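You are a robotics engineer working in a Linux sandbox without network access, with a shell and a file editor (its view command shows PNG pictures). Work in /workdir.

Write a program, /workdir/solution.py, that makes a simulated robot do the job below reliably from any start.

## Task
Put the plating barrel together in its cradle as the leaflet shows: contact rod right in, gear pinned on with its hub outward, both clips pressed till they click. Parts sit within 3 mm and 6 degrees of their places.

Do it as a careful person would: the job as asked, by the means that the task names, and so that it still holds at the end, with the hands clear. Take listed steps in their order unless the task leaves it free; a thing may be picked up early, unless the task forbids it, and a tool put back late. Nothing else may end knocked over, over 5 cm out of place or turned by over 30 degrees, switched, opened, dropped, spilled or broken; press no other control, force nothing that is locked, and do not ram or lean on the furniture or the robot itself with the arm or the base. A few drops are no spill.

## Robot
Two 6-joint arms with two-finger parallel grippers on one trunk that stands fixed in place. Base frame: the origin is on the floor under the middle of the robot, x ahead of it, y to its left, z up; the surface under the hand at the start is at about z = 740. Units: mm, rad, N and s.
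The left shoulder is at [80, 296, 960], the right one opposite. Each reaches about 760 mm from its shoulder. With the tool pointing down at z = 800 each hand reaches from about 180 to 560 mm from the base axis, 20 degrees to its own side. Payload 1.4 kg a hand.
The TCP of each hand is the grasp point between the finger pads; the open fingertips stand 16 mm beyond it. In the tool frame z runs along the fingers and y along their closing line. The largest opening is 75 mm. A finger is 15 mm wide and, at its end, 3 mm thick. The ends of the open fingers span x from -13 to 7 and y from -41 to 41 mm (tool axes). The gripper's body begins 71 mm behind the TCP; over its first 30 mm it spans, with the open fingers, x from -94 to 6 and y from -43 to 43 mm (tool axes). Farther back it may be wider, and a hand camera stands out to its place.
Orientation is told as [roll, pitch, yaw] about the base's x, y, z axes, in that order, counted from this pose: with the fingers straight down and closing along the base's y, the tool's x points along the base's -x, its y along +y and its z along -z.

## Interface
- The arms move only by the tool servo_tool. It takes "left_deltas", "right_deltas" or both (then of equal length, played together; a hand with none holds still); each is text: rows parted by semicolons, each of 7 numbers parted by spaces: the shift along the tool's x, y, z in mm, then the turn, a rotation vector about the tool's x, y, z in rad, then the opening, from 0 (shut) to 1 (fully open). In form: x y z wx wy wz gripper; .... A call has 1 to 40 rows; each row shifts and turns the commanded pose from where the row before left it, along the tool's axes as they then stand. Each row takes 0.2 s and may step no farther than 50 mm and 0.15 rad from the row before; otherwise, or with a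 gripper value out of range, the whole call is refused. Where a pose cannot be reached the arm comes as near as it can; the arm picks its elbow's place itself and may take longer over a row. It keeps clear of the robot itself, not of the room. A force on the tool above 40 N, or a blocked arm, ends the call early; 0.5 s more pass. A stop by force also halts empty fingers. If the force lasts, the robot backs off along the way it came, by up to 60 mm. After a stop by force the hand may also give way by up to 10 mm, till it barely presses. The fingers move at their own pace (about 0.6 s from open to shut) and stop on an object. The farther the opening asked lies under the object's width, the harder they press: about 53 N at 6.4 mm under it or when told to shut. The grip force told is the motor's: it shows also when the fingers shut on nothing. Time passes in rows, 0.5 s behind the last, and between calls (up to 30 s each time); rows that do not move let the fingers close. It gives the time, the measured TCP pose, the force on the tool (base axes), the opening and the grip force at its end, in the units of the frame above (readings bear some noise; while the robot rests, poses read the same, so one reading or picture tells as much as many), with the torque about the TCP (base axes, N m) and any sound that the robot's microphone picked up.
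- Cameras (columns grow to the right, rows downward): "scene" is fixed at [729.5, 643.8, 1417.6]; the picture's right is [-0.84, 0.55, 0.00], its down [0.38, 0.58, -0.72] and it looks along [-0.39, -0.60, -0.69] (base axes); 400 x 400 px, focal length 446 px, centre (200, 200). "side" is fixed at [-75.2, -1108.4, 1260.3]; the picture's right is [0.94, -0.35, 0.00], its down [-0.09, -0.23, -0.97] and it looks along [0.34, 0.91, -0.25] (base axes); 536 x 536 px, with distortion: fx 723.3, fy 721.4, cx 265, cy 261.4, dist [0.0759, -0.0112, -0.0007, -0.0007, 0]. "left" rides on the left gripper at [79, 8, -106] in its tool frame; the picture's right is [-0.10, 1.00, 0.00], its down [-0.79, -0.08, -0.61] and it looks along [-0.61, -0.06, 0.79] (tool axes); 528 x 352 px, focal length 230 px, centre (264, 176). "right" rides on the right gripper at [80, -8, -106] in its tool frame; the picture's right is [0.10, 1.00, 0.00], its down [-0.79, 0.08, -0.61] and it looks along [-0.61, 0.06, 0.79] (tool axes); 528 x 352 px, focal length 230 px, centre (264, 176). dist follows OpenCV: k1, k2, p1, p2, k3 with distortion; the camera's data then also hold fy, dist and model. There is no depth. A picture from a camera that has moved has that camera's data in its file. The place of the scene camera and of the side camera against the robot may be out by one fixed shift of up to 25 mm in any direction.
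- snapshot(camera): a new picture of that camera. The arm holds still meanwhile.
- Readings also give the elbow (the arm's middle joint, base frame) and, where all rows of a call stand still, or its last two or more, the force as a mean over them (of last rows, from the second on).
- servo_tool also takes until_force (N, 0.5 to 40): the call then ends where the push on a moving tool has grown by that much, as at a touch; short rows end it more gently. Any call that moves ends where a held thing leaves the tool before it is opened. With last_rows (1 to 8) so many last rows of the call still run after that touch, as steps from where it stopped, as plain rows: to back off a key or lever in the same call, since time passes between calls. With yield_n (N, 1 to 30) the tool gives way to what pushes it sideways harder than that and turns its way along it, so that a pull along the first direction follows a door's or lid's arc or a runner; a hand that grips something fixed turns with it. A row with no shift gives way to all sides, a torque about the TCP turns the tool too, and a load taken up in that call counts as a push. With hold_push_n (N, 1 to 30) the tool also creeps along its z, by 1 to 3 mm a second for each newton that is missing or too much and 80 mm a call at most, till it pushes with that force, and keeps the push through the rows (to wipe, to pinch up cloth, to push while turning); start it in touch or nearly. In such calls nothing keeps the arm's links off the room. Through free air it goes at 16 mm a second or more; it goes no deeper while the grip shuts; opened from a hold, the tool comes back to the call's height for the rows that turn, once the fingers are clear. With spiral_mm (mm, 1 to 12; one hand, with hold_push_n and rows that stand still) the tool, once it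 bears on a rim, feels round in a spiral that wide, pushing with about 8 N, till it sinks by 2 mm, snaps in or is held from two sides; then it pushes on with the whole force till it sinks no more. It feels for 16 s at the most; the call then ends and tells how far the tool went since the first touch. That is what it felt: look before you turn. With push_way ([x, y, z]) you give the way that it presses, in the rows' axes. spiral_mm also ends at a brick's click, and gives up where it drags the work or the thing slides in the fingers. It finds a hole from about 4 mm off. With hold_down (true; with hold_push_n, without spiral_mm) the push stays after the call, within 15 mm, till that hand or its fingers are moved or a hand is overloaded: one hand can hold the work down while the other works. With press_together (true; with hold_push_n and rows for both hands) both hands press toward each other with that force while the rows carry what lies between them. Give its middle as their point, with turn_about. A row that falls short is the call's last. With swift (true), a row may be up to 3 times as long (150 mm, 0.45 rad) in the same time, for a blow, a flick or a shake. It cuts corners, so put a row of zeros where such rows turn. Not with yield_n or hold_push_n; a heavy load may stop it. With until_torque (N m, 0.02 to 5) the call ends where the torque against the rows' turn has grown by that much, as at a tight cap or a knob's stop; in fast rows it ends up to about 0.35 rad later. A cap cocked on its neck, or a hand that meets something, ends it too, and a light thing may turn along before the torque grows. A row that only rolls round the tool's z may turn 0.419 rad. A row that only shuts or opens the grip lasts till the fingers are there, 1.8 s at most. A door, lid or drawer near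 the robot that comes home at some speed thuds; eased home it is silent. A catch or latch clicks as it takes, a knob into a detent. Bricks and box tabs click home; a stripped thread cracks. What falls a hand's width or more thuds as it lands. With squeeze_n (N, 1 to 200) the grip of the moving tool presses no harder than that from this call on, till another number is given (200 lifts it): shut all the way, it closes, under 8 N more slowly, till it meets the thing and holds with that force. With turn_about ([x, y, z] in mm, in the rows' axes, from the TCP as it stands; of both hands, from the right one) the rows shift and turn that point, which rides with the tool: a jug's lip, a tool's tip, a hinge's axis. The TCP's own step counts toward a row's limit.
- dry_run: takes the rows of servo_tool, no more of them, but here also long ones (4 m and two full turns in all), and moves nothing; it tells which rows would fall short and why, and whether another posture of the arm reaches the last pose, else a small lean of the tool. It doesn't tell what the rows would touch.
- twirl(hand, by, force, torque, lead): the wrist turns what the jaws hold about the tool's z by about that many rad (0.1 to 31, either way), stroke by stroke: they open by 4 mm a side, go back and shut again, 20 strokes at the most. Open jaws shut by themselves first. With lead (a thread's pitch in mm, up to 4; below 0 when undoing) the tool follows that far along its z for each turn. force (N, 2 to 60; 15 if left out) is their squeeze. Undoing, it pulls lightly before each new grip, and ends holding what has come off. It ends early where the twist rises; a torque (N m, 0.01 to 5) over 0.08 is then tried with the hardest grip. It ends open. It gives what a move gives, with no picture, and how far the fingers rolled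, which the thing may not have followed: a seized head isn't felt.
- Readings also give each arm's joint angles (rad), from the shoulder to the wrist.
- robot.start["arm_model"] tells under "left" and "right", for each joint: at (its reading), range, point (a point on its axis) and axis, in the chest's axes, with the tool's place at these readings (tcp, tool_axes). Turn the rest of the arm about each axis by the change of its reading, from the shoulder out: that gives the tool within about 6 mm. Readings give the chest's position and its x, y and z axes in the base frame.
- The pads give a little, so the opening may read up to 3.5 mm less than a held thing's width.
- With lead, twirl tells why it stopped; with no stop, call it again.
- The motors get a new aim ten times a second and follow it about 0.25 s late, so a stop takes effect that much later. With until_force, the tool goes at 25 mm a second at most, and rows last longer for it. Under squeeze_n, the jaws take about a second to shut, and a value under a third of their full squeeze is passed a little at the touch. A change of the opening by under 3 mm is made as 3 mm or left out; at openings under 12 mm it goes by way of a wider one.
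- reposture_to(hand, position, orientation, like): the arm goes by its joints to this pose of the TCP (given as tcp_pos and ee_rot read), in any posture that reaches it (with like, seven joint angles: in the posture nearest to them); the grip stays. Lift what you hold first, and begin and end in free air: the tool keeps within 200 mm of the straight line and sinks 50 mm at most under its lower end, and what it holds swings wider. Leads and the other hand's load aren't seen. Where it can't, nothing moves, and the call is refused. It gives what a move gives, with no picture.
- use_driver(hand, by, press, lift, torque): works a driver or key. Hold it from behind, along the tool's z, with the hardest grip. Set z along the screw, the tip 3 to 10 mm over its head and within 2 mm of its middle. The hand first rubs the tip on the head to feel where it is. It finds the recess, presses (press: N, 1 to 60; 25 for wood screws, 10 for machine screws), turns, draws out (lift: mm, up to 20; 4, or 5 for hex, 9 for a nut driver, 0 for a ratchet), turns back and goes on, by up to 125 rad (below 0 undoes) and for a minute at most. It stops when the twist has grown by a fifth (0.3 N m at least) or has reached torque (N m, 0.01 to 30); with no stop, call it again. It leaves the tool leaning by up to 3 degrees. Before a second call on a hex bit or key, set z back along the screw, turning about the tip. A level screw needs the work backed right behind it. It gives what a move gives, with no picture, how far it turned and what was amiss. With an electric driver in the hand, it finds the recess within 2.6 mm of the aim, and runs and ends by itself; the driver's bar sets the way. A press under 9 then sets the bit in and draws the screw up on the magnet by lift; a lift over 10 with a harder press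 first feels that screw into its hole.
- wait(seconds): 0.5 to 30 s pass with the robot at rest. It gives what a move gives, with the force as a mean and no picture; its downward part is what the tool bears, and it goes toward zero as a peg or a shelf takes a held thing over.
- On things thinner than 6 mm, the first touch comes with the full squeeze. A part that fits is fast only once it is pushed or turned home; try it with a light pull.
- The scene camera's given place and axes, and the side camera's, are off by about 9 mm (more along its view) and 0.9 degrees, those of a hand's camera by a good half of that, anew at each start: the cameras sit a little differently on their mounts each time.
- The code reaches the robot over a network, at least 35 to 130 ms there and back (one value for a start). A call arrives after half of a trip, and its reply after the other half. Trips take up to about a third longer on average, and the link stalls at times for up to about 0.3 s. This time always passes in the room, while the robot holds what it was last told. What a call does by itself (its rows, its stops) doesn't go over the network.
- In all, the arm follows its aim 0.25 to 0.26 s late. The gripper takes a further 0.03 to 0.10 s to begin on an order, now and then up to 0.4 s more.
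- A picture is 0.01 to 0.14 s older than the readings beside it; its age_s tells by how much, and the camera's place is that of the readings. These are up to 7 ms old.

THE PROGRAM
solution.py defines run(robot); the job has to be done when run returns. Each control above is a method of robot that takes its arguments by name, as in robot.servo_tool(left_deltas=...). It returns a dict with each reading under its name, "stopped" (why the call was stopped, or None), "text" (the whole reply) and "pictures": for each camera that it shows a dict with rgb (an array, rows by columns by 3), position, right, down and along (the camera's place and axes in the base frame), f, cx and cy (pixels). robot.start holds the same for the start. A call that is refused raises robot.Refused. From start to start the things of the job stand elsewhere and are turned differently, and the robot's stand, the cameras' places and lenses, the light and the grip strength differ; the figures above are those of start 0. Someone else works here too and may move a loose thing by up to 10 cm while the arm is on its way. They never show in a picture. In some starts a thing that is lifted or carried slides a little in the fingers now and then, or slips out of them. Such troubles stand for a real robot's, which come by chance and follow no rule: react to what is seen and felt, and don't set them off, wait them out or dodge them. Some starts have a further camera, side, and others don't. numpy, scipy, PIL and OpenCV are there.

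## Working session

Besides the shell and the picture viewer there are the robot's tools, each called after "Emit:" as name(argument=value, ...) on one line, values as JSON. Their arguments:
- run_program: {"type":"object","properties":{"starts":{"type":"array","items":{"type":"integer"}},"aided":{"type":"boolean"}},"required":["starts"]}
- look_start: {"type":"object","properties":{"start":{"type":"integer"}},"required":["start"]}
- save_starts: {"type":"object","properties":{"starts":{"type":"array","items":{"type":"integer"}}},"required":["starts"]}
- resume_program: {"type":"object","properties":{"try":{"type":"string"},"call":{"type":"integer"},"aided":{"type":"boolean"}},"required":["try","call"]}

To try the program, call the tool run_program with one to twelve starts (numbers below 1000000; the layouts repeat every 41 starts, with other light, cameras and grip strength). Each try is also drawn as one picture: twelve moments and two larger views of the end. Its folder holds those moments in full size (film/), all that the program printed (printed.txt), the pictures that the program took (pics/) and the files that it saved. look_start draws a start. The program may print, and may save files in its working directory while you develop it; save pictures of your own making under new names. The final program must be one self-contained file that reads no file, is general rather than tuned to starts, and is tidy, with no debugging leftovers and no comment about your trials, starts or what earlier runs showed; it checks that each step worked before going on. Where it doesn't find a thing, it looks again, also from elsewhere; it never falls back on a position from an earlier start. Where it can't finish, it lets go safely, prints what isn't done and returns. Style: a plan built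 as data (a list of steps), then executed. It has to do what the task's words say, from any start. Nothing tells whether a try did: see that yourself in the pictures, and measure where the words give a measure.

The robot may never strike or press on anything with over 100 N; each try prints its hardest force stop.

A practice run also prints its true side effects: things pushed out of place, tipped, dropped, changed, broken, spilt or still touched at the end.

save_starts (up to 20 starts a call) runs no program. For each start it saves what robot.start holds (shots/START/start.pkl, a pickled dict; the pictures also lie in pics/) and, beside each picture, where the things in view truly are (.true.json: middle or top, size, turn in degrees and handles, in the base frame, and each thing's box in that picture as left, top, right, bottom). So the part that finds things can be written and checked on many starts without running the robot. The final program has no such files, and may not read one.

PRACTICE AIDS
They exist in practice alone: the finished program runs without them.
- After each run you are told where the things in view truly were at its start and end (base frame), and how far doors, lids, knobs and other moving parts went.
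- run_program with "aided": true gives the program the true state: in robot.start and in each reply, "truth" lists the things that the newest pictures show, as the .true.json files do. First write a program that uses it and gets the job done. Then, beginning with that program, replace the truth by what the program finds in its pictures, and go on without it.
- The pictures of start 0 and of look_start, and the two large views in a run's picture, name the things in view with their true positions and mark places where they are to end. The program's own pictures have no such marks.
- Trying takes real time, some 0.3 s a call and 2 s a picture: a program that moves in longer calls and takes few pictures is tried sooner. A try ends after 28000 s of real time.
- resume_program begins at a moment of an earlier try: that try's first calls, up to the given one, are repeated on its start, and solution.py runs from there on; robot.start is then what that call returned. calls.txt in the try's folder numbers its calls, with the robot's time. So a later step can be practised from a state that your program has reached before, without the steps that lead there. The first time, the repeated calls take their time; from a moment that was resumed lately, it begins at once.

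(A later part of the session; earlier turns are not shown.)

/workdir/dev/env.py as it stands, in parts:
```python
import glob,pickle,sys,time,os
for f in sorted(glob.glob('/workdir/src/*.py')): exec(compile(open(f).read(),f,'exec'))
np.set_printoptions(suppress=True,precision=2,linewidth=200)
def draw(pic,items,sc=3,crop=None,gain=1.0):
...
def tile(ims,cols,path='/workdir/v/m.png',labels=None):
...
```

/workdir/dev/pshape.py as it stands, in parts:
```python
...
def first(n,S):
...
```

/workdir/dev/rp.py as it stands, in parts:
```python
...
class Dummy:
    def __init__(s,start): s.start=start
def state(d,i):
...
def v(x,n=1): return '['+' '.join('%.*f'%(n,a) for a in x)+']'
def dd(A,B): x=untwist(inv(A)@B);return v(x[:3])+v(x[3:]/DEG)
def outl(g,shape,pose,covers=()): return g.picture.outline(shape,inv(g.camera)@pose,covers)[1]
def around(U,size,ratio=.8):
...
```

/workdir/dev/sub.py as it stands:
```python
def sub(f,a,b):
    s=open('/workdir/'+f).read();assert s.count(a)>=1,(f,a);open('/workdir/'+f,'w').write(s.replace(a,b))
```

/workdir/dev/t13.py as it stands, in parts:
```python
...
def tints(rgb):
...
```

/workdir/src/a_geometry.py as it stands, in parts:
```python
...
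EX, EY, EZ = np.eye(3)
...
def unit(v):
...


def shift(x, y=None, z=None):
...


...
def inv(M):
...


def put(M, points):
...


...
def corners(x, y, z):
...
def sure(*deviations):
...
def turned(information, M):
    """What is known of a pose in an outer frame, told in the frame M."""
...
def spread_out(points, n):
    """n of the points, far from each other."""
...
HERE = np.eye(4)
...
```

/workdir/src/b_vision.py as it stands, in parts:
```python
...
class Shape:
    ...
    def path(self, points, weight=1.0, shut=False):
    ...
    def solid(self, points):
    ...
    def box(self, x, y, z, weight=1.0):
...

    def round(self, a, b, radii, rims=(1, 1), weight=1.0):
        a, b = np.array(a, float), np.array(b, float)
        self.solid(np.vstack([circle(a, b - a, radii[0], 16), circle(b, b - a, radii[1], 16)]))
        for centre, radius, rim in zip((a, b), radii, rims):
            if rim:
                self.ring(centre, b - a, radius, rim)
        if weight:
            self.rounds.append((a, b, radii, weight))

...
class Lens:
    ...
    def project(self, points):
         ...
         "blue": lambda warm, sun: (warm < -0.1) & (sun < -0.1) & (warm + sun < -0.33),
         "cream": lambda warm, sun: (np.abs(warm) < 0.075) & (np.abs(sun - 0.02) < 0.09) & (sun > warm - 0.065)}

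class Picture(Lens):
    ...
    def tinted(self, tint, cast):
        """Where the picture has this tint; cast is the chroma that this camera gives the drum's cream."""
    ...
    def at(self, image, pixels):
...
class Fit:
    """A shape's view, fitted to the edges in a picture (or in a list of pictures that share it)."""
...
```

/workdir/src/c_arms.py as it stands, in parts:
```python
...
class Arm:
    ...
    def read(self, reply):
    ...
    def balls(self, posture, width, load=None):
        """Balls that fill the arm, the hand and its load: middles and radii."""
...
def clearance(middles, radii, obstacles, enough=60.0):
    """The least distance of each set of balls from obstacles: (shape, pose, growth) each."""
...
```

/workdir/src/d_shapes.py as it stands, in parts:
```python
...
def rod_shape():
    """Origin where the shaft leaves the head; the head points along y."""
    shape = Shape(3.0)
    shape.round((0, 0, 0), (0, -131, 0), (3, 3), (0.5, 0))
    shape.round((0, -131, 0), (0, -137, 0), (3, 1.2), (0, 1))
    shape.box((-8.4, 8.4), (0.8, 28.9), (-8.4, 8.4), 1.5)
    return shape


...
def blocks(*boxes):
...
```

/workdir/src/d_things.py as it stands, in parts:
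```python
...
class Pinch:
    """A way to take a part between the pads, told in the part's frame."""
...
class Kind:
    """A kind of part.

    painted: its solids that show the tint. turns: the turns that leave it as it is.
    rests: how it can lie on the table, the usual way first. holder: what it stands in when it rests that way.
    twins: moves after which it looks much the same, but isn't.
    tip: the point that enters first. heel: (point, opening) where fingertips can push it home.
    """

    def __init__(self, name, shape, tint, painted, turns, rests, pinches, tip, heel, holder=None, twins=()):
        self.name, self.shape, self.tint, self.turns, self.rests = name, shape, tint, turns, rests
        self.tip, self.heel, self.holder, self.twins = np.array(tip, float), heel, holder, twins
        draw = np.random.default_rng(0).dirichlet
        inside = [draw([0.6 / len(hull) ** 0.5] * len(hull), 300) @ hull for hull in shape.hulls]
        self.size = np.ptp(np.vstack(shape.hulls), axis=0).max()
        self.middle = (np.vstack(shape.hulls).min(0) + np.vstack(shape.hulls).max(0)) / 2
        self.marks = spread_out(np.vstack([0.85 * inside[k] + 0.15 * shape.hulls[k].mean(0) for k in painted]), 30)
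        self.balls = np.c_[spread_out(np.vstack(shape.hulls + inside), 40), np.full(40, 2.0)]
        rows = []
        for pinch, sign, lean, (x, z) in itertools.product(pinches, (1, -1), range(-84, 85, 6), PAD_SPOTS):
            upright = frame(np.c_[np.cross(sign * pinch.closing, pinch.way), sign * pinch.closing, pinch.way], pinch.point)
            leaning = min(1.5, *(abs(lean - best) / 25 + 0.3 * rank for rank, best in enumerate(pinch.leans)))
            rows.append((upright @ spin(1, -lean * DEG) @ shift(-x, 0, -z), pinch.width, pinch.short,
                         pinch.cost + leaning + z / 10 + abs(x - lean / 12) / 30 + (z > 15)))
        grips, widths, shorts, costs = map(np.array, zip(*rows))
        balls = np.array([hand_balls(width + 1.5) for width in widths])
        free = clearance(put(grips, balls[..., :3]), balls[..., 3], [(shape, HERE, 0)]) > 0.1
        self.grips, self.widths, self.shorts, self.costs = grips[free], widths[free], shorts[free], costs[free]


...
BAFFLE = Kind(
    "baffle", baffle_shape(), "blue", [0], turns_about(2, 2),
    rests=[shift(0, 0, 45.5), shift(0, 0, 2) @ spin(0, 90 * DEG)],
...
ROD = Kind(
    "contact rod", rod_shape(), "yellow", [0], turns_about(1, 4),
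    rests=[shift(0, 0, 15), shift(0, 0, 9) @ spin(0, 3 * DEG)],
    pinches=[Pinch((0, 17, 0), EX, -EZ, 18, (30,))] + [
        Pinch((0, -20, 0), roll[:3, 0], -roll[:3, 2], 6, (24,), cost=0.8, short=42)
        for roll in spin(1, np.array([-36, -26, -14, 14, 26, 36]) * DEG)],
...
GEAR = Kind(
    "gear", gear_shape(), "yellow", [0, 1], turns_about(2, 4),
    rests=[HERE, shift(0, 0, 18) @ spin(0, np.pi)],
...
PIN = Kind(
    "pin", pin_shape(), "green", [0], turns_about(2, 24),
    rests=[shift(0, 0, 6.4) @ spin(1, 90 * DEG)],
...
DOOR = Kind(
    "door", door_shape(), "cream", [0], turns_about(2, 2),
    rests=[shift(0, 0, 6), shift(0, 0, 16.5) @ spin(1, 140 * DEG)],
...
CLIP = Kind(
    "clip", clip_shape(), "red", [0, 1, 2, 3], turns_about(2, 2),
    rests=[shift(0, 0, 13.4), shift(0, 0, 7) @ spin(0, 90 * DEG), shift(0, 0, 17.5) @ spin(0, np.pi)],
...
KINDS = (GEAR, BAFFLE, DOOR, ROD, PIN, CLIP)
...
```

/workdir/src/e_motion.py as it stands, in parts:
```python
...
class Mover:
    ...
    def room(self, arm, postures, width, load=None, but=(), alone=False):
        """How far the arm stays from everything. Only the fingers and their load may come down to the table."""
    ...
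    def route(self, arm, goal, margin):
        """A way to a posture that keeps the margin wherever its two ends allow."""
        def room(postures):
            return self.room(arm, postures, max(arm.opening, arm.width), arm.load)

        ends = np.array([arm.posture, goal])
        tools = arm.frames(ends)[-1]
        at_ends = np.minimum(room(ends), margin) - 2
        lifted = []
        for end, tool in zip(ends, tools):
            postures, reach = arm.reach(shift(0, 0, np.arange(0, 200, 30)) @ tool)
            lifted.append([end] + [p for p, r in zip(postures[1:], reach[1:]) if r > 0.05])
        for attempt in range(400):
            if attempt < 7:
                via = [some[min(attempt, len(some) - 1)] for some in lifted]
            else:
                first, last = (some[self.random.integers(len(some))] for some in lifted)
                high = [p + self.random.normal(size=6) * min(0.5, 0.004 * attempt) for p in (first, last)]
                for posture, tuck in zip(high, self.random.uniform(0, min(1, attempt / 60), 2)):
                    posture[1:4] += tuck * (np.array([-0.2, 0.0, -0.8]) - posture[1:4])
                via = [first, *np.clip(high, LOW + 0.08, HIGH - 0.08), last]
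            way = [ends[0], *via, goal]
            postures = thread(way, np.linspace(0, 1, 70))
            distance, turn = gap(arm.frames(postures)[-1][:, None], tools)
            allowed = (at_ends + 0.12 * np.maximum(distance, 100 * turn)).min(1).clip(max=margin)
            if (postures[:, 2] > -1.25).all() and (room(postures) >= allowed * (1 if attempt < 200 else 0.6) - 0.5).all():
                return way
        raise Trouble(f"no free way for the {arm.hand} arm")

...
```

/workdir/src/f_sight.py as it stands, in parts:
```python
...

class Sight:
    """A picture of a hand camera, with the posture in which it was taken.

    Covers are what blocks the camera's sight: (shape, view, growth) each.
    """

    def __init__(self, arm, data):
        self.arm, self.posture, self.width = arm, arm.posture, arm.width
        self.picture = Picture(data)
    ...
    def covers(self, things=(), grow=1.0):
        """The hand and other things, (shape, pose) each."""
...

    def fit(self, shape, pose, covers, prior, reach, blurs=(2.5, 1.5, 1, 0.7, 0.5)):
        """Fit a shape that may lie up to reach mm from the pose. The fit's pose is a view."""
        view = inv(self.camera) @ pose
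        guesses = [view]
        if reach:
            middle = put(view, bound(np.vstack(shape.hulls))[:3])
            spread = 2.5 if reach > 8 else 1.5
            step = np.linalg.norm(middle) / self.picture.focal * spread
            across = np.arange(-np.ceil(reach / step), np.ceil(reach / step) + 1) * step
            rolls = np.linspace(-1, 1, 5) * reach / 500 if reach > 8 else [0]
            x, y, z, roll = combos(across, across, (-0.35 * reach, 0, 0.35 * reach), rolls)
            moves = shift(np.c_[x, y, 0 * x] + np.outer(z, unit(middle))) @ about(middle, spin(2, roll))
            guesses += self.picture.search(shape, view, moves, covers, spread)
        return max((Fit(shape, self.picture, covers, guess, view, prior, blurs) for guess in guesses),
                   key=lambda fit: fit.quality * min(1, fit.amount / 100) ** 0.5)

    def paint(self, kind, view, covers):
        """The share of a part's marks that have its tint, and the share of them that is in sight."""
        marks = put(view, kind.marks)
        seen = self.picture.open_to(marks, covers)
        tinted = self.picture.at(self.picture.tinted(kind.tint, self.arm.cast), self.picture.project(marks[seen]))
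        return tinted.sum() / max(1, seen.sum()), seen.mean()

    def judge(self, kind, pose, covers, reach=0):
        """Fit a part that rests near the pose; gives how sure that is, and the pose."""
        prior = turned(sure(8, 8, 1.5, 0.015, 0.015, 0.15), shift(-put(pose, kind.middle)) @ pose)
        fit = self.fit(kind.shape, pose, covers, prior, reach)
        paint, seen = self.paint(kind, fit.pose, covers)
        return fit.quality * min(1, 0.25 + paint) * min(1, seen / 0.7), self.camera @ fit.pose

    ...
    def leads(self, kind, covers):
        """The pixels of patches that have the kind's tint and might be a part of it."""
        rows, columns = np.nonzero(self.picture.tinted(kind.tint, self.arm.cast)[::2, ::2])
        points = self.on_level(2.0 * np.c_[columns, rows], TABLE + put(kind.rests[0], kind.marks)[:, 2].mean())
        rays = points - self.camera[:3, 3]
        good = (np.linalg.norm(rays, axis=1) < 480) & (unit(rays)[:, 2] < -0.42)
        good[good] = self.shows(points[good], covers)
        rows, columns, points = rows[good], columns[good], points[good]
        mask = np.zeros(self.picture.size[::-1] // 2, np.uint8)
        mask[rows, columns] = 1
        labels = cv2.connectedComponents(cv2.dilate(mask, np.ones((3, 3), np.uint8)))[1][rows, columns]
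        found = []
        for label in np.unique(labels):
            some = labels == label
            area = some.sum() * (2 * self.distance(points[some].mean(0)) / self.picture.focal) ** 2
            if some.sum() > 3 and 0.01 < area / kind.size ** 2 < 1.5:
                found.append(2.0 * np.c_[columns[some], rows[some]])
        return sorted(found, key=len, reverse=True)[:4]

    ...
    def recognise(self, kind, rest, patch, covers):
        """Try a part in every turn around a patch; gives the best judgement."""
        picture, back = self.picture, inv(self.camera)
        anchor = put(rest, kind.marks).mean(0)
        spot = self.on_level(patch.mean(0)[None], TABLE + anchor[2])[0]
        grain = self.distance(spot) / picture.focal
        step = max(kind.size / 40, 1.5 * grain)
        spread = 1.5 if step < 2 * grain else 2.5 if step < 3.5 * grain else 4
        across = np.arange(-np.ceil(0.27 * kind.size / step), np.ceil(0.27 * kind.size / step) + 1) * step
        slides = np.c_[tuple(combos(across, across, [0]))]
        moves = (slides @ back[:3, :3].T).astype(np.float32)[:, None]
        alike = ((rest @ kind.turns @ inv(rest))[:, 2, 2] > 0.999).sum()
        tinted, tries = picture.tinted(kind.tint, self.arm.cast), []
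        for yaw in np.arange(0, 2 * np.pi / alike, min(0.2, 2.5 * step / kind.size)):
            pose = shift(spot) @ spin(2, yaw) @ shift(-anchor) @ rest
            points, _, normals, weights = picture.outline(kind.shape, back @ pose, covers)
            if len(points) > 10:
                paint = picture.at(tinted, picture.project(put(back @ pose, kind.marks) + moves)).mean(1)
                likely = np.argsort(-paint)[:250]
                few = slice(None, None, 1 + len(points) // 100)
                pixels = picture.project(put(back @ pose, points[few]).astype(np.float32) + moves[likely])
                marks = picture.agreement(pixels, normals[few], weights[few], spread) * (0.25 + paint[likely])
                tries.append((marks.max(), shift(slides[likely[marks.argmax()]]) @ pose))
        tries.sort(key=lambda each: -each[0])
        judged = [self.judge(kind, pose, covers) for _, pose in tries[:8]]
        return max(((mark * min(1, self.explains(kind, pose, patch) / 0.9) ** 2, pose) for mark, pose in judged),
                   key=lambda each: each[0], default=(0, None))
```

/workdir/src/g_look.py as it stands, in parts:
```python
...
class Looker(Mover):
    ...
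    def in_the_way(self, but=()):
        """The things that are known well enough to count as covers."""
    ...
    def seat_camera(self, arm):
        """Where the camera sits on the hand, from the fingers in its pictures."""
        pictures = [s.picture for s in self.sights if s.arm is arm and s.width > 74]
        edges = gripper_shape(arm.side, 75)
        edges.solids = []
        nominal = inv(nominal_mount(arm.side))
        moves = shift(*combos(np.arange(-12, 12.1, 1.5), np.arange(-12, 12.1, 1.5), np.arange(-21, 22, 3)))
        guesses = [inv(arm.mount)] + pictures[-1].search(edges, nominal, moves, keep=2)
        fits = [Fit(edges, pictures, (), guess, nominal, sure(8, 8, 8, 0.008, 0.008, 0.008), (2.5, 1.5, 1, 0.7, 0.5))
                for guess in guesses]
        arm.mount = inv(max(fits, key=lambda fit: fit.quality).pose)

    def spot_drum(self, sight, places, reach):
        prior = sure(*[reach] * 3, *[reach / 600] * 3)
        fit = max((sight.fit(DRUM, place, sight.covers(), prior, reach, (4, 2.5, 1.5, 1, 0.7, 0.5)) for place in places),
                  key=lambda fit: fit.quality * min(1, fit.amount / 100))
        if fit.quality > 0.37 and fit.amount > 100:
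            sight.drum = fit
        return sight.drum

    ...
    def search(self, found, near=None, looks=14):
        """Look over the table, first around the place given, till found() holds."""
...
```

View /workdir/v/m.png

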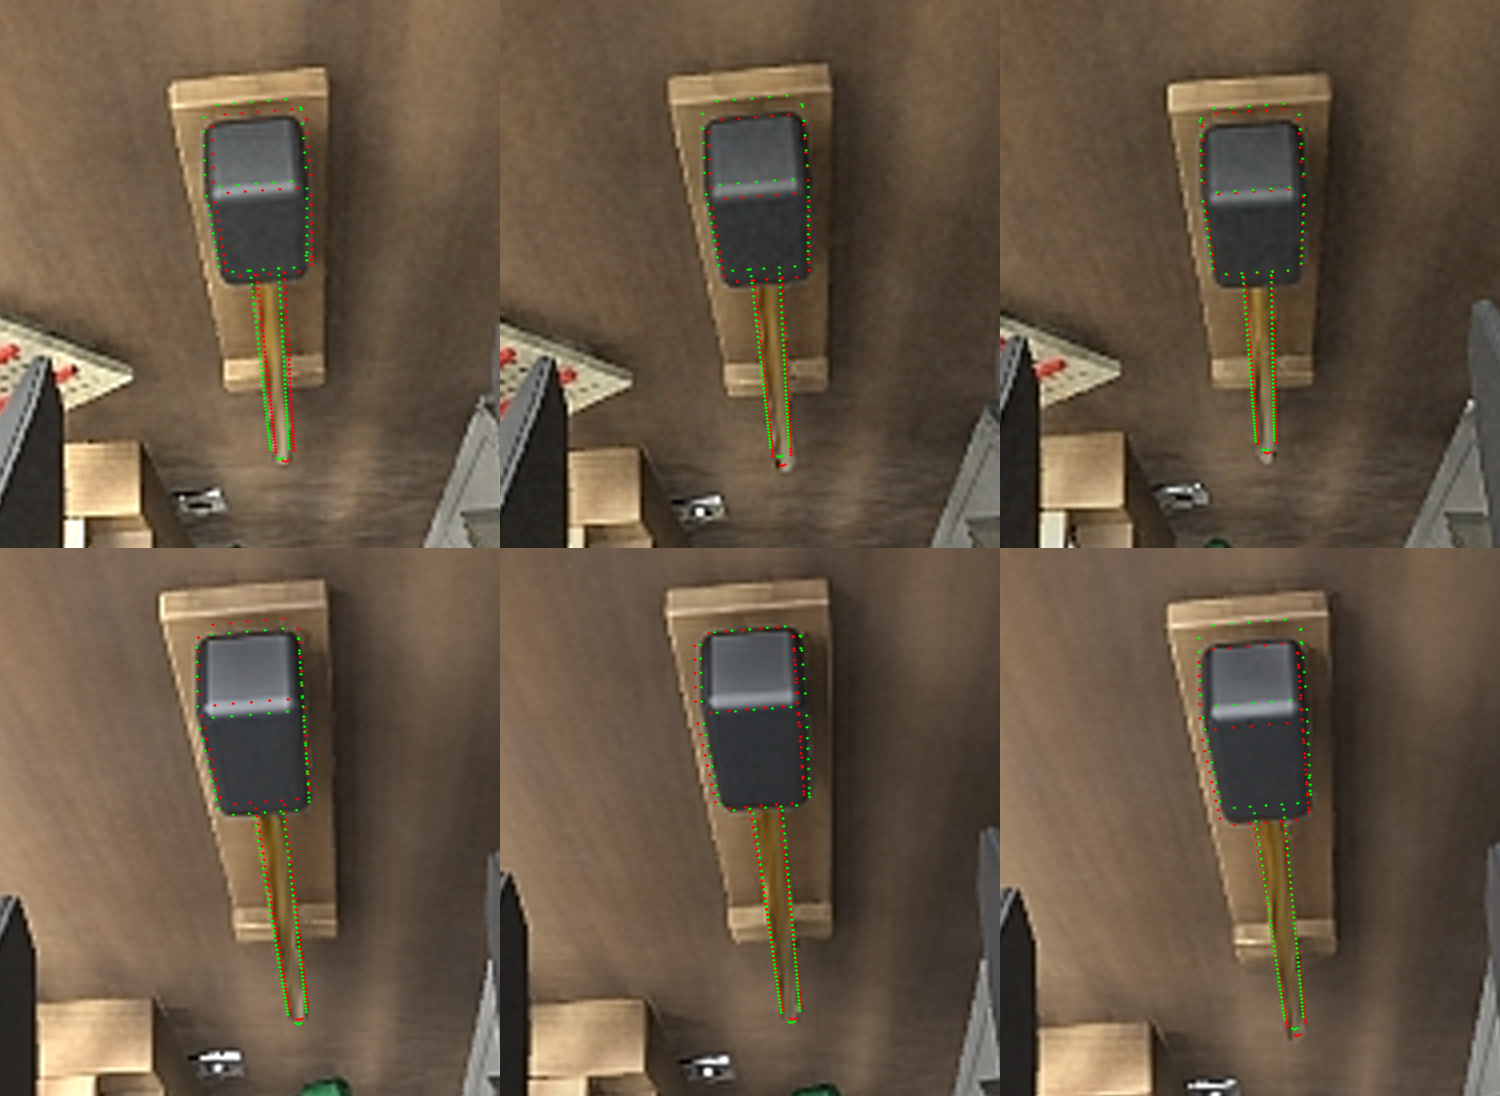

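```bash
cd /workdir; head -3 runs/012_start8/calls.txt | cut -c1-200; tail -2 runs/012_start8/calls.txt | cut -c1-200; ls runs/012_start8; cat > /tmp/a.py <<'E'
exec(open('/workdir/dev/rp.py').read())
ims=[]
for d,i in [('012_start8',73),('012_start8',145),('012_start8',162),('012_start35',58),('012_start35',215),('012_start35',64)]:
    A,g=state(d,i);U=g.picture.project(put(inv(g.camera)@A.drum,[[0,0,30.]]))
    ims.append(draw(g.picture,[],5,around(U,100,1.0),1.6))
tile(ims,3)
E
export OMP_NUM_THREADS=1; python /tmp/a.py
```

```text
1 4.9 s servo_tool
2 8.3 s servo_tool
3 8.4 s snapshot
213 475.8 s snapshot
214 482.9 s servo_tool
calls.txt
film
film.png
log.pkl
pics
printed.txt
solution.py
trace.txt
```

View /workdir/v/m.png

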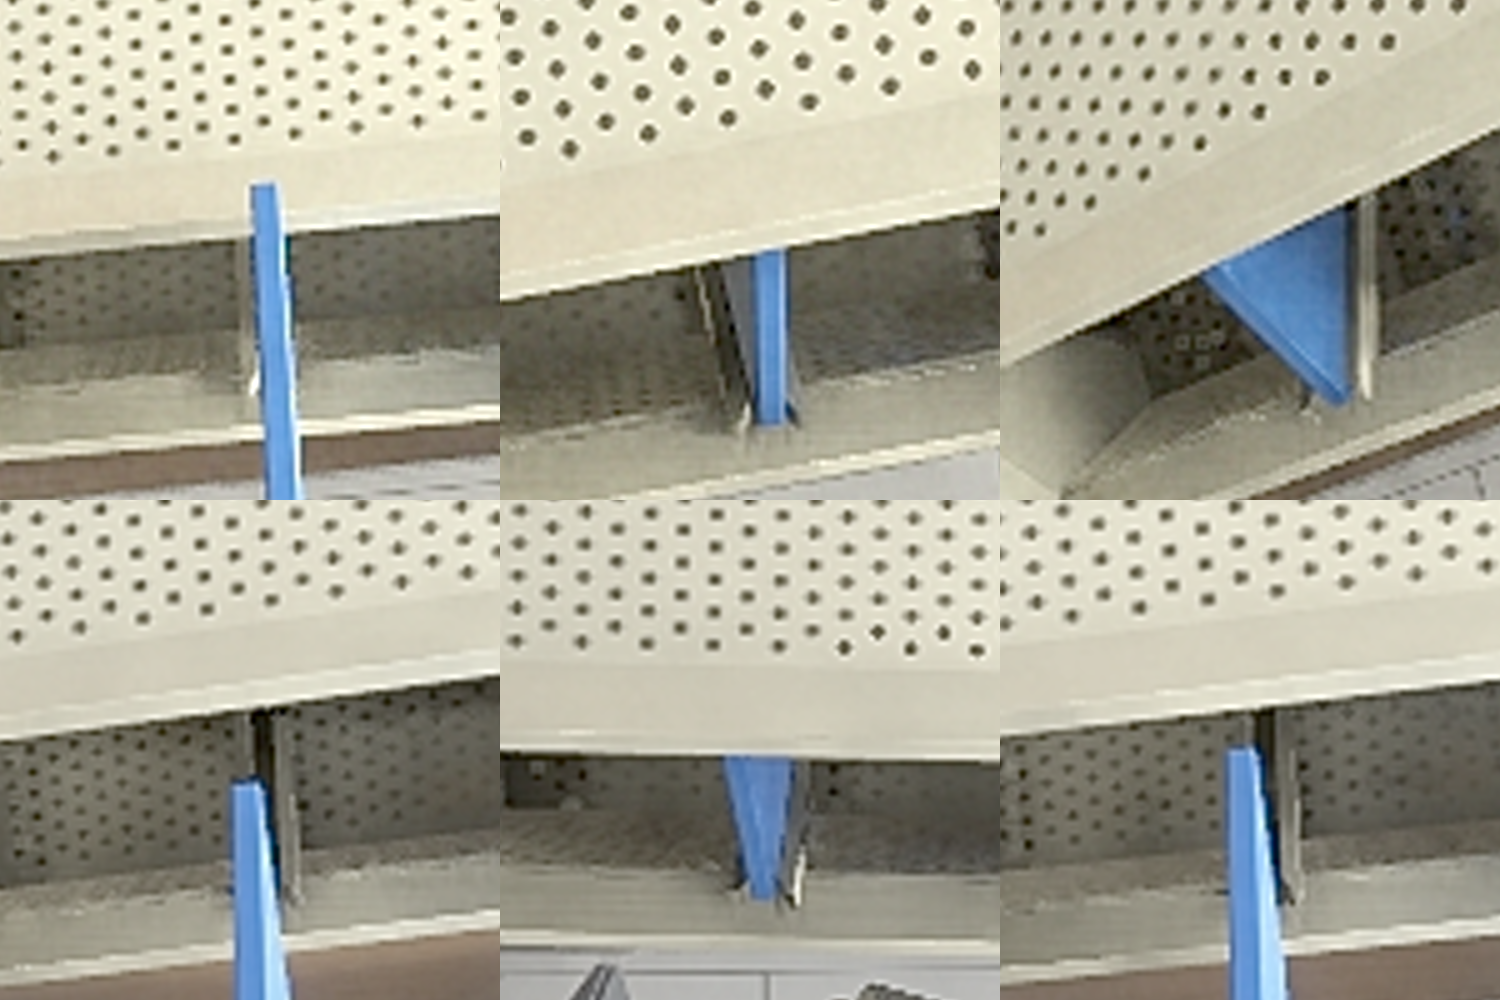

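```bash
cd /workdir; export OMP_NUM_THREADS=1; python dev/ov.py 012_start8 87 w110 c1; cp v/m.png v/a.png;  python dev/ov.py 012_start35 tag:watch w130 c2; cp v/m.png v/b.png; python - <<'E'
import cv2,numpy as np
a=cv2.imread('/workdir/v/a.png');b=cv2.imread('/workdir/v/b.png');a=cv2.resize(a,None,fx=.5,fy=.5,interpolation=cv2.INTER_AREA)
M=np.zeros((a.shape[0]+b.shape[0],1500,3),np.uint8);M[:a.shape[0],:a.shape[1]]=a;M[a.shape[0]:,:b.shape[1]]=b;cv2.imwrite('/workdir/v/m.png',M)
E
```

```text
(no output)
```

View /workdir/v/m.png

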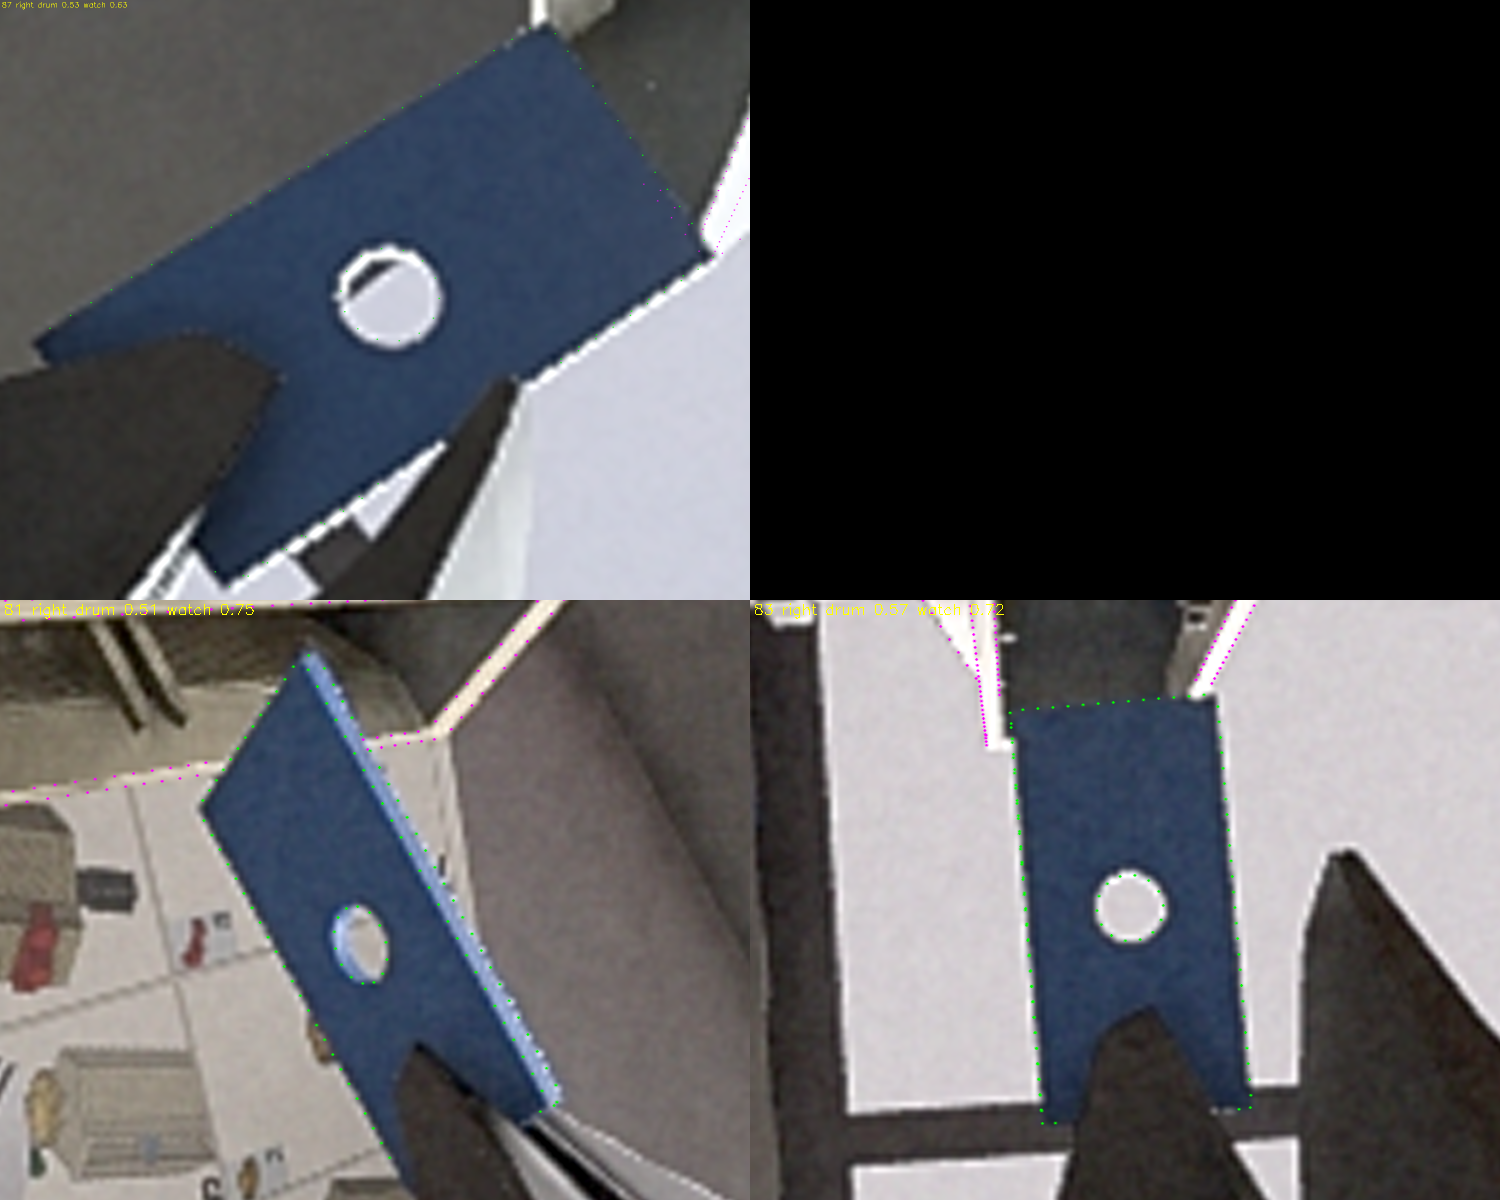

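```bash
cd /workdir; cat > /tmp/e.py <<'E'
import sys;sys.path.insert(0,'/workdir/dev')
from sub import sub
sub('src/b_vision.py','''    def round(self, a, b, radii''','''    def soft_box(self, x, y, z, radius, weight=1.0):
        """A box with rounded edges, of which only the outline is trusted."""
        inner = corners(*[(low + radius, high - radius) for low, high in (x, y, z)])
        self.solid((inner[:, None] + radius * unit(corners(*[(-1, 0, 1)] * 3))).reshape(-1, 3))
        self.rounds += [(a, b, (radius, radius), weight) for a, b in itertools.combinations(inner, 2) if (a != b).sum() == 1]

    def round(self, a, b, radii''')
sub('src/b_vision.py','''         "cream": lambda''','''         "grey": lambda warm, sun: (warm < 0.08) & (sun < 0.02),
         "cream": lambda''')
sub('src/d_shapes.py','shape.box((-8.4, 8.4), (0.8, 28.9), (-8.4, 8.4), 1.5)','shape.soft_box((-9, 9), (0, 30), (-9, 9), 2.2, 2)')
sub('src/d_things.py','painted: its solids that show the tint. turns','paint: for each tint, the solids that show it; it is sought by the first. turns')
sub('src/d_things.py','''def __init__(self, name, shape, tint, painted, turns, rests, pinches, tip, heel, holder=None, twins=()):
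        self.name, self.shape, self.tint, self.turns, self.rests = name, shape, tint, turns, rests''','''def __init__(self, name, shape, paint, turns, rests, pinches, tip, heel, holder=None, twins=()):
        self.name, self.shape, self.tints, self.turns, self.rests = name, shape, list(paint), turns, rests''')
sub('src/d_things.py','''        self.marks = spread_out(np.vstack([0.85 * inside[k] + 0.15 * shape.hulls[k].mean(0) for k in painted]), 30)
''','''        marks = [spread_out(np.vstack([0.85 * inside[k] + 0.15 * shape.hulls[k].mean(0) for k in solids]), 30 // len(paint))
                 for solids in paint.values()]
        self.marks, self.anchor = np.vstack(marks), marks[0].mean(0)
''')
sub('src/d_things.py','''        free = clearance(put(grips, balls[..., :3]), balls[..., 3], [(shape, HERE, 0)]) > 0.1''','''        near = [(shape, HERE, 0)] + [(holder, HERE, 2)] * bool(holder)
        free = clearance(put(grips, balls[..., :3]), balls[..., 3], near) > 0.1''')
for a,b in (('"blue", [0]','{"blue": [0]}'),('"yellow", [0],','{"yellow": [0], "grey": [2]},'),('"yellow", [0, 1]','{"yellow": [0, 1]}'),('"green", [0]','{"green": [0]}'),('"cream", [0]','{"cream": [0]}'),('"red", [0, 1, 2, 3]','{"red": [0, 1, 2, 3]}')): sub('src/d_things.py',a,b)
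sub('src/d_things.py','Pinch((0, 17, 0), EX','Pinch((0, 16, 1.5), EX')
sub('src/f_sight.py','''    def paint(self, kind, view, covers):''','''    def tinted(self, kind, marks):
        """Which of a part's marks, given in the camera's frame, have their tint."""
        groups = np.split(self.picture.project(marks), len(kind.tints), -2)
        return np.concatenate([self.picture.at(self.picture.tinted(tint, self.arm.cast), pixels)
                               for tint, pixels in zip(kind.tints, groups)], -1)

    def paint(self, kind, view, covers):''')
sub('src/f_sight.py','''        tinted = self.picture.at(self.picture.tinted(kind.tint, self.arm.cast), self.picture.project(marks[seen]))
        return tinted.sum() / max(1, seen.sum()), seen.mean()
''','''        return self.tinted(kind, marks)[seen].sum() / max(1, seen.sum()), seen.mean()

    def rate(self, kind, fit, covers):
        """How sure the fit of a part is that may be largely hidden."""
        return fit.quality * min(1, 0.4 + self.paint(kind, fit.pose, covers)[0]) * min(1, fit.amount / 25)
''')
sub('src/f_sight.py','self.picture.tinted(kind.tint, self.arm.cast)[::2','self.picture.tinted(kind.tints[0], self.arm.cast)[::2')
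sub('src/f_sight.py','put(kind.rests[0], kind.marks)[:, 2].mean()','put(kind.rests[0], kind.anchor)[2]')
sub('src/f_sight.py','anchor = put(rest, kind.marks).mean(0)','anchor = put(rest, kind.anchor)')
sub('src/f_sight.py','tinted, tries = picture.tinted(kind.tint, self.arm.cast), []','tries = []')
sub('src/f_sight.py','picture.at(tinted, picture.project(put(back @ pose, kind.marks) + moves)).mean(1)','self.tinted(kind, put(back @ pose, kind.marks) + moves).mean(1)')
sub('src/e_motion.py','''            if (postures[:, 2] > -1.25).all() and (room(postures) >= allowed * (1 if attempt < 200 else 0.6) - 0.5).all():''','''            allowed = np.minimum(allowed, allowed * (1 if attempt < 200 else 0.6))
            if (postures[:, 2] > -1.25).all() and (room(postures) >= allowed - 0.5).all():''')
E
python /tmp/e.py; cat > /tmp/a.py <<'E'
exec(open('/workdir/dev/rp.py').read())
ims=[]
for d,i in [('012_start8',166),('012_start8',172),('012_start8',182),('012_start35',220),('012_start35',226),('012_start35',244),('012_start8',164),('012_start8',170),('012_start35',217),('012_start35',224)]:
    A,g=state(d,i);t=A.things[1];cov=g.covers(A.in_the_way([t]))
    m,p=g.judge(ROD,t.pose,cov,6)
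    prior = turned(sure(8, 8, 1.5, 0.015, 0.015, 0.15), shift(-put(t.pose, ROD.middle)) @ t.pose)
    f=g.fit(ROD.shape,t.pose,cov,prior,6)
    print(d,i,'%.2f'%m,dd(t.pose,p),v(put(inv(A.drum)@p,ROD.middle)),'q %.2f amt %.0f'%(f.quality,f.amount),v(g.paint(ROD,f.pose,cov),2))
    U=outl(g,ROD.shape,p,cov);ims.append(draw(g.picture,[(U,(0,255,0))],5,around(outl(g,blocks(((-9,9),(0,30),(-9,9))),p) if 0 else g.picture.project(put(inv(g.camera)@p,[[0,15,0.]])),60,1.1)))
tile(ims,5)
for k in KINDS: print(k.name,len(k.grips))
E
export OMP_NUM_THREADS=1; python /tmp/a.py
```

```text
012_start8 166 0.39 [-1.2 0.3 -1.5][-0.8 0.1 -0.2] [100.5 172.2 -54.6] q 0.46 amt 104 [0.60 1.00]
012_start8 172 0.40 [-0.2 1.8 1.0][0.4 0.2 0.2] [100.7 170.8 -54.0] q 0.44 amt 105 [0.67 1.00]
012_start8 182 0.39 [-0.1 0.7 -0.3][0.0 0.0 -0.3] [100.9 173.8 -54.5] q 0.42 amt 105 [0.67 1.00]
012_start35 220 0.37 [-0.6 1.0 -0.4][-0.1 -0.2 -0.1] [100.4 173.8 -53.9] q 0.41 amt 138 [0.67 1.00]
012_start35 226 0.46 [0.6 -3.3 -1.4][-0.5 -0.1 -0.7] [100.4 170.1 -53.2] q 0.50 amt 106 [0.67 1.00]
012_start35 244 0.46 [0.2 -3.2 -2.4][-0.7 0.3 -0.3] [101.2 172.7 -53.5] q 0.46 amt 102 [0.77 1.00]
012_start8 164 0.40 [1.0 -0.3 -0.9][0.4 -0.3 0.2] [101.9 170.9 -54.0] q 0.40 amt 178 [1.00 0.97]
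012_start8 170 0.29 [-0.5 -1.7 -0.1][0.1 -0.3 0.3] [100.7 169.6 -54.4] q 0.41 amt 111 [1.00 0.50]
012_start35 217 0.44 [0.8 -3.0 0.2][0.3 -0.4 0.3] [101.2 171.8 -53.7] q 0.44 amt 190 [1.00 1.00]
012_start35 224 0.47 [-1.7 0.8 0.1][0.0 -1.4 0.7] [100.5 173.7 -53.8] q 0.47 amt 122 [1.00 0.90]
gear 1320
baffle 1218
door 1048
contact rod 504
pin 2976
clip 620
```

View /workdir/v/m.png

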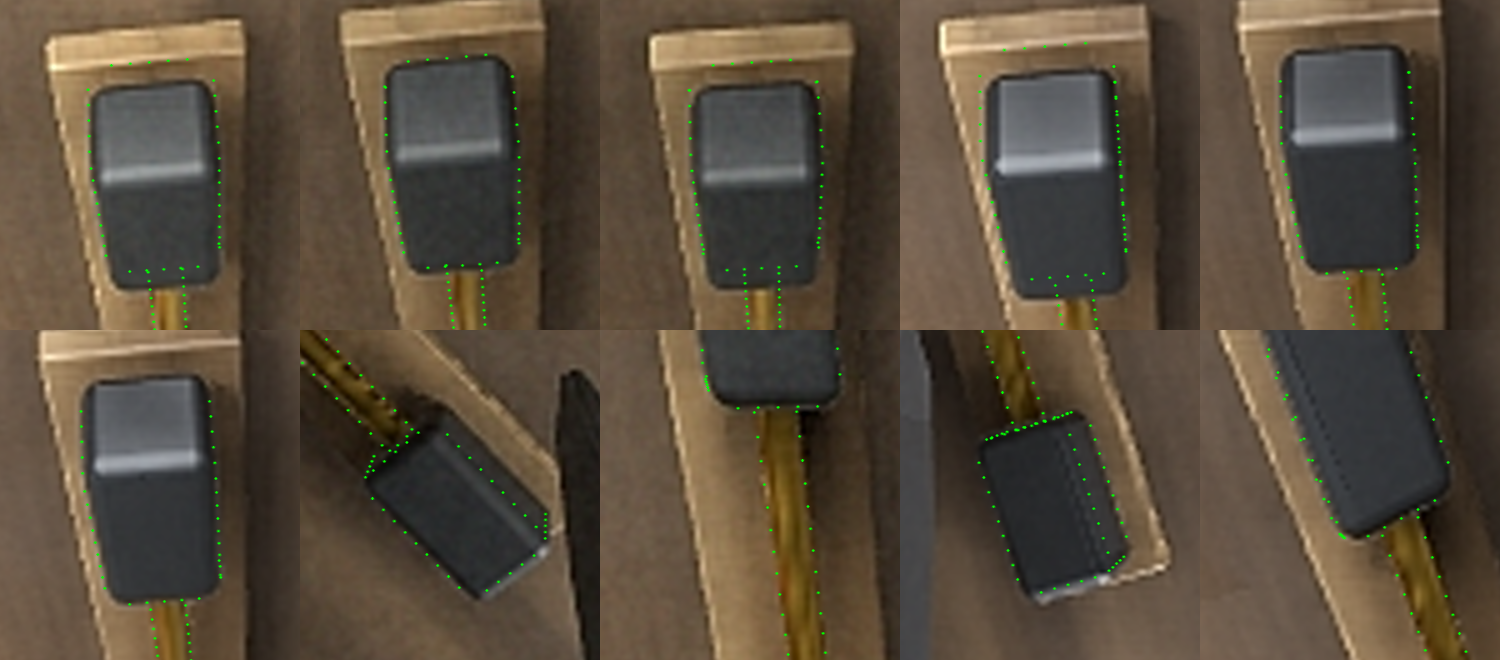

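```bash
cd /workdir; cat > /tmp/e.py <<'E'
import sys;sys.path.insert(0,'/workdir/dev')
from sub import sub
sub('src/b_vision.py','''(a, b, (radius, radius), weight) for a, b in itertools.combinations(inner, 2) if (a != b).sum() == 1]''','''(a, b, (radius, radius), weight * 25 / np.linalg.norm(a - b))
                        for a, b in itertools.combinations(inner, 2) if (a != b).sum() == 1]''')
sub('src/d_shapes.py','shape.round((0, 0, 0), (0, -131, 0), (3, 3), (0.5, 0))','shape.round((0, 0, 0), (0, -131, 0), (3, 3), (0.5, 0), 0.7)')
sub('src/f_sight.py','sure(8, 8, 1.5, 0.015, 0.015, 0.15)','sure(8, 8, 0.8, 0.012, 0.012, 0.15)')
sub('src/f_sight.py','''        return max((Fit(shape, self.picture, covers, guess, view, prior, blurs) for guess in guesses),
                   key=lambda fit: fit.quality * min(1, fit.amount / 100) ** 0.5)''','''        return max((Fit(shape, self.picture, covers, guess, view, prior, blurs) for guess in guesses),
                   key=rate or (lambda fit: fit.quality * min(1, fit.amount / 100) ** 0.5))''')
sub('src/f_sight.py','blurs=(2.5, 1.5, 1, 0.7, 0.5)):','blurs=BLURS, rate=None):')
sub('src/f_sight.py','fit = self.fit(kind.shape, pose, covers, prior, reach)','fit = self.fit(kind.shape, pose, covers, prior, reach, rate=lambda each: self.rate(kind, each, covers))')
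sub('src/f_sight.py','''            guesses += self.picture.search(shape, view, moves, covers, spread)''','''            guesses += self.picture.search(shape, view, moves, covers, spread, 4)''')
sub('src/f_sight.py','class Sight:','BLURS = (2.5, 1.5, 1, 0.7, 0.5)\n\n\nclass Sight:')
sub('src/g_look.py','''sure(8, 8, 8, 0.008, 0.008, 0.008), (2.5, 1.5, 1, 0.7, 0.5))
                for guess in guesses]''','''sure(8, 8, 8, 0.008, 0.008, 0.008), BLURS) for guess in guesses]''')
sub('src/g_look.py','(4, 2.5, 1.5, 1, 0.7, 0.5))','(4, *BLURS))')
sub('src/f_sight.py','''        return fit.quality * min(1, 0.25 + paint) * min(1, seen / 0.7), self.camera @ fit.pose''','''        return fit.quality * min(1, 0.25 + paint) * min(1, seen / 0.7) * min(1, fit.amount / 15), self.camera @ fit.pose''')
E
python /tmp/e.py; export OMP_NUM_THREADS=1; python /tmp/a.py
```

```text
012_start8 166 0.49 [-1.2 -2.2 0.6][0.2 0.1 -0.1] [100.6 169.8 -53.5] q 0.55 amt 111 [0.67 1.00]
012_start8 172 0.43 [-0.1 0.7 1.4][0.7 0.3 0.2] [100.7 169.7 -54.0] q 0.53 amt 132 [0.67 1.00]
012_start8 182 0.40 [-0.2 -4.1 0.7][0.3 0.2 -0.2] [100.8 169.1 -53.8] q 0.50 amt 132 [0.63 1.00]
012_start35 220 0.50 [-0.5 -3.7 0.3][0.2 -0.0 -0.1] [100.5 169.1 -53.3] q 0.57 amt 164 [0.63 1.00]
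012_start35 226 0.51 [0.7 -2.7 -1.0][-0.5 -0.2 -0.7] [100.4 170.7 -52.7] q 0.57 amt 123 [0.67 1.00]
012_start35 244 0.52 [0.3 -2.3 -1.8][-0.9 0.2 -0.3] [101.2 173.6 -52.7] q 0.54 amt 120 [0.77 1.00]
012_start8 164 0.41 [0.7 -0.7 0.1][0.4 -0.3 0.2] [101.6 170.5 -53.1] q 0.42 amt 181 [1.00 0.97]
012_start8 170 0.29 [-0.6 0.0 0.0][0.0 -0.1 0.3] [100.7 171.3 -54.2] q 0.41 amt 96 [1.00 0.50]
012_start35 217 0.47 [0.7 -3.0 0.5][0.4 -0.3 0.4] [101.1 171.8 -53.6] q 0.48 amt 200 [1.00 1.00]
012_start35 224 0.48 [-1.6 2.6 -0.3][-0.1 -0.8 0.6] [100.5 175.5 -54.0] q 0.49 amt 106 [1.00 0.87]
gear 1320
baffle 1218
door 1048
contact rod 504
pin 2976
clip 620
```

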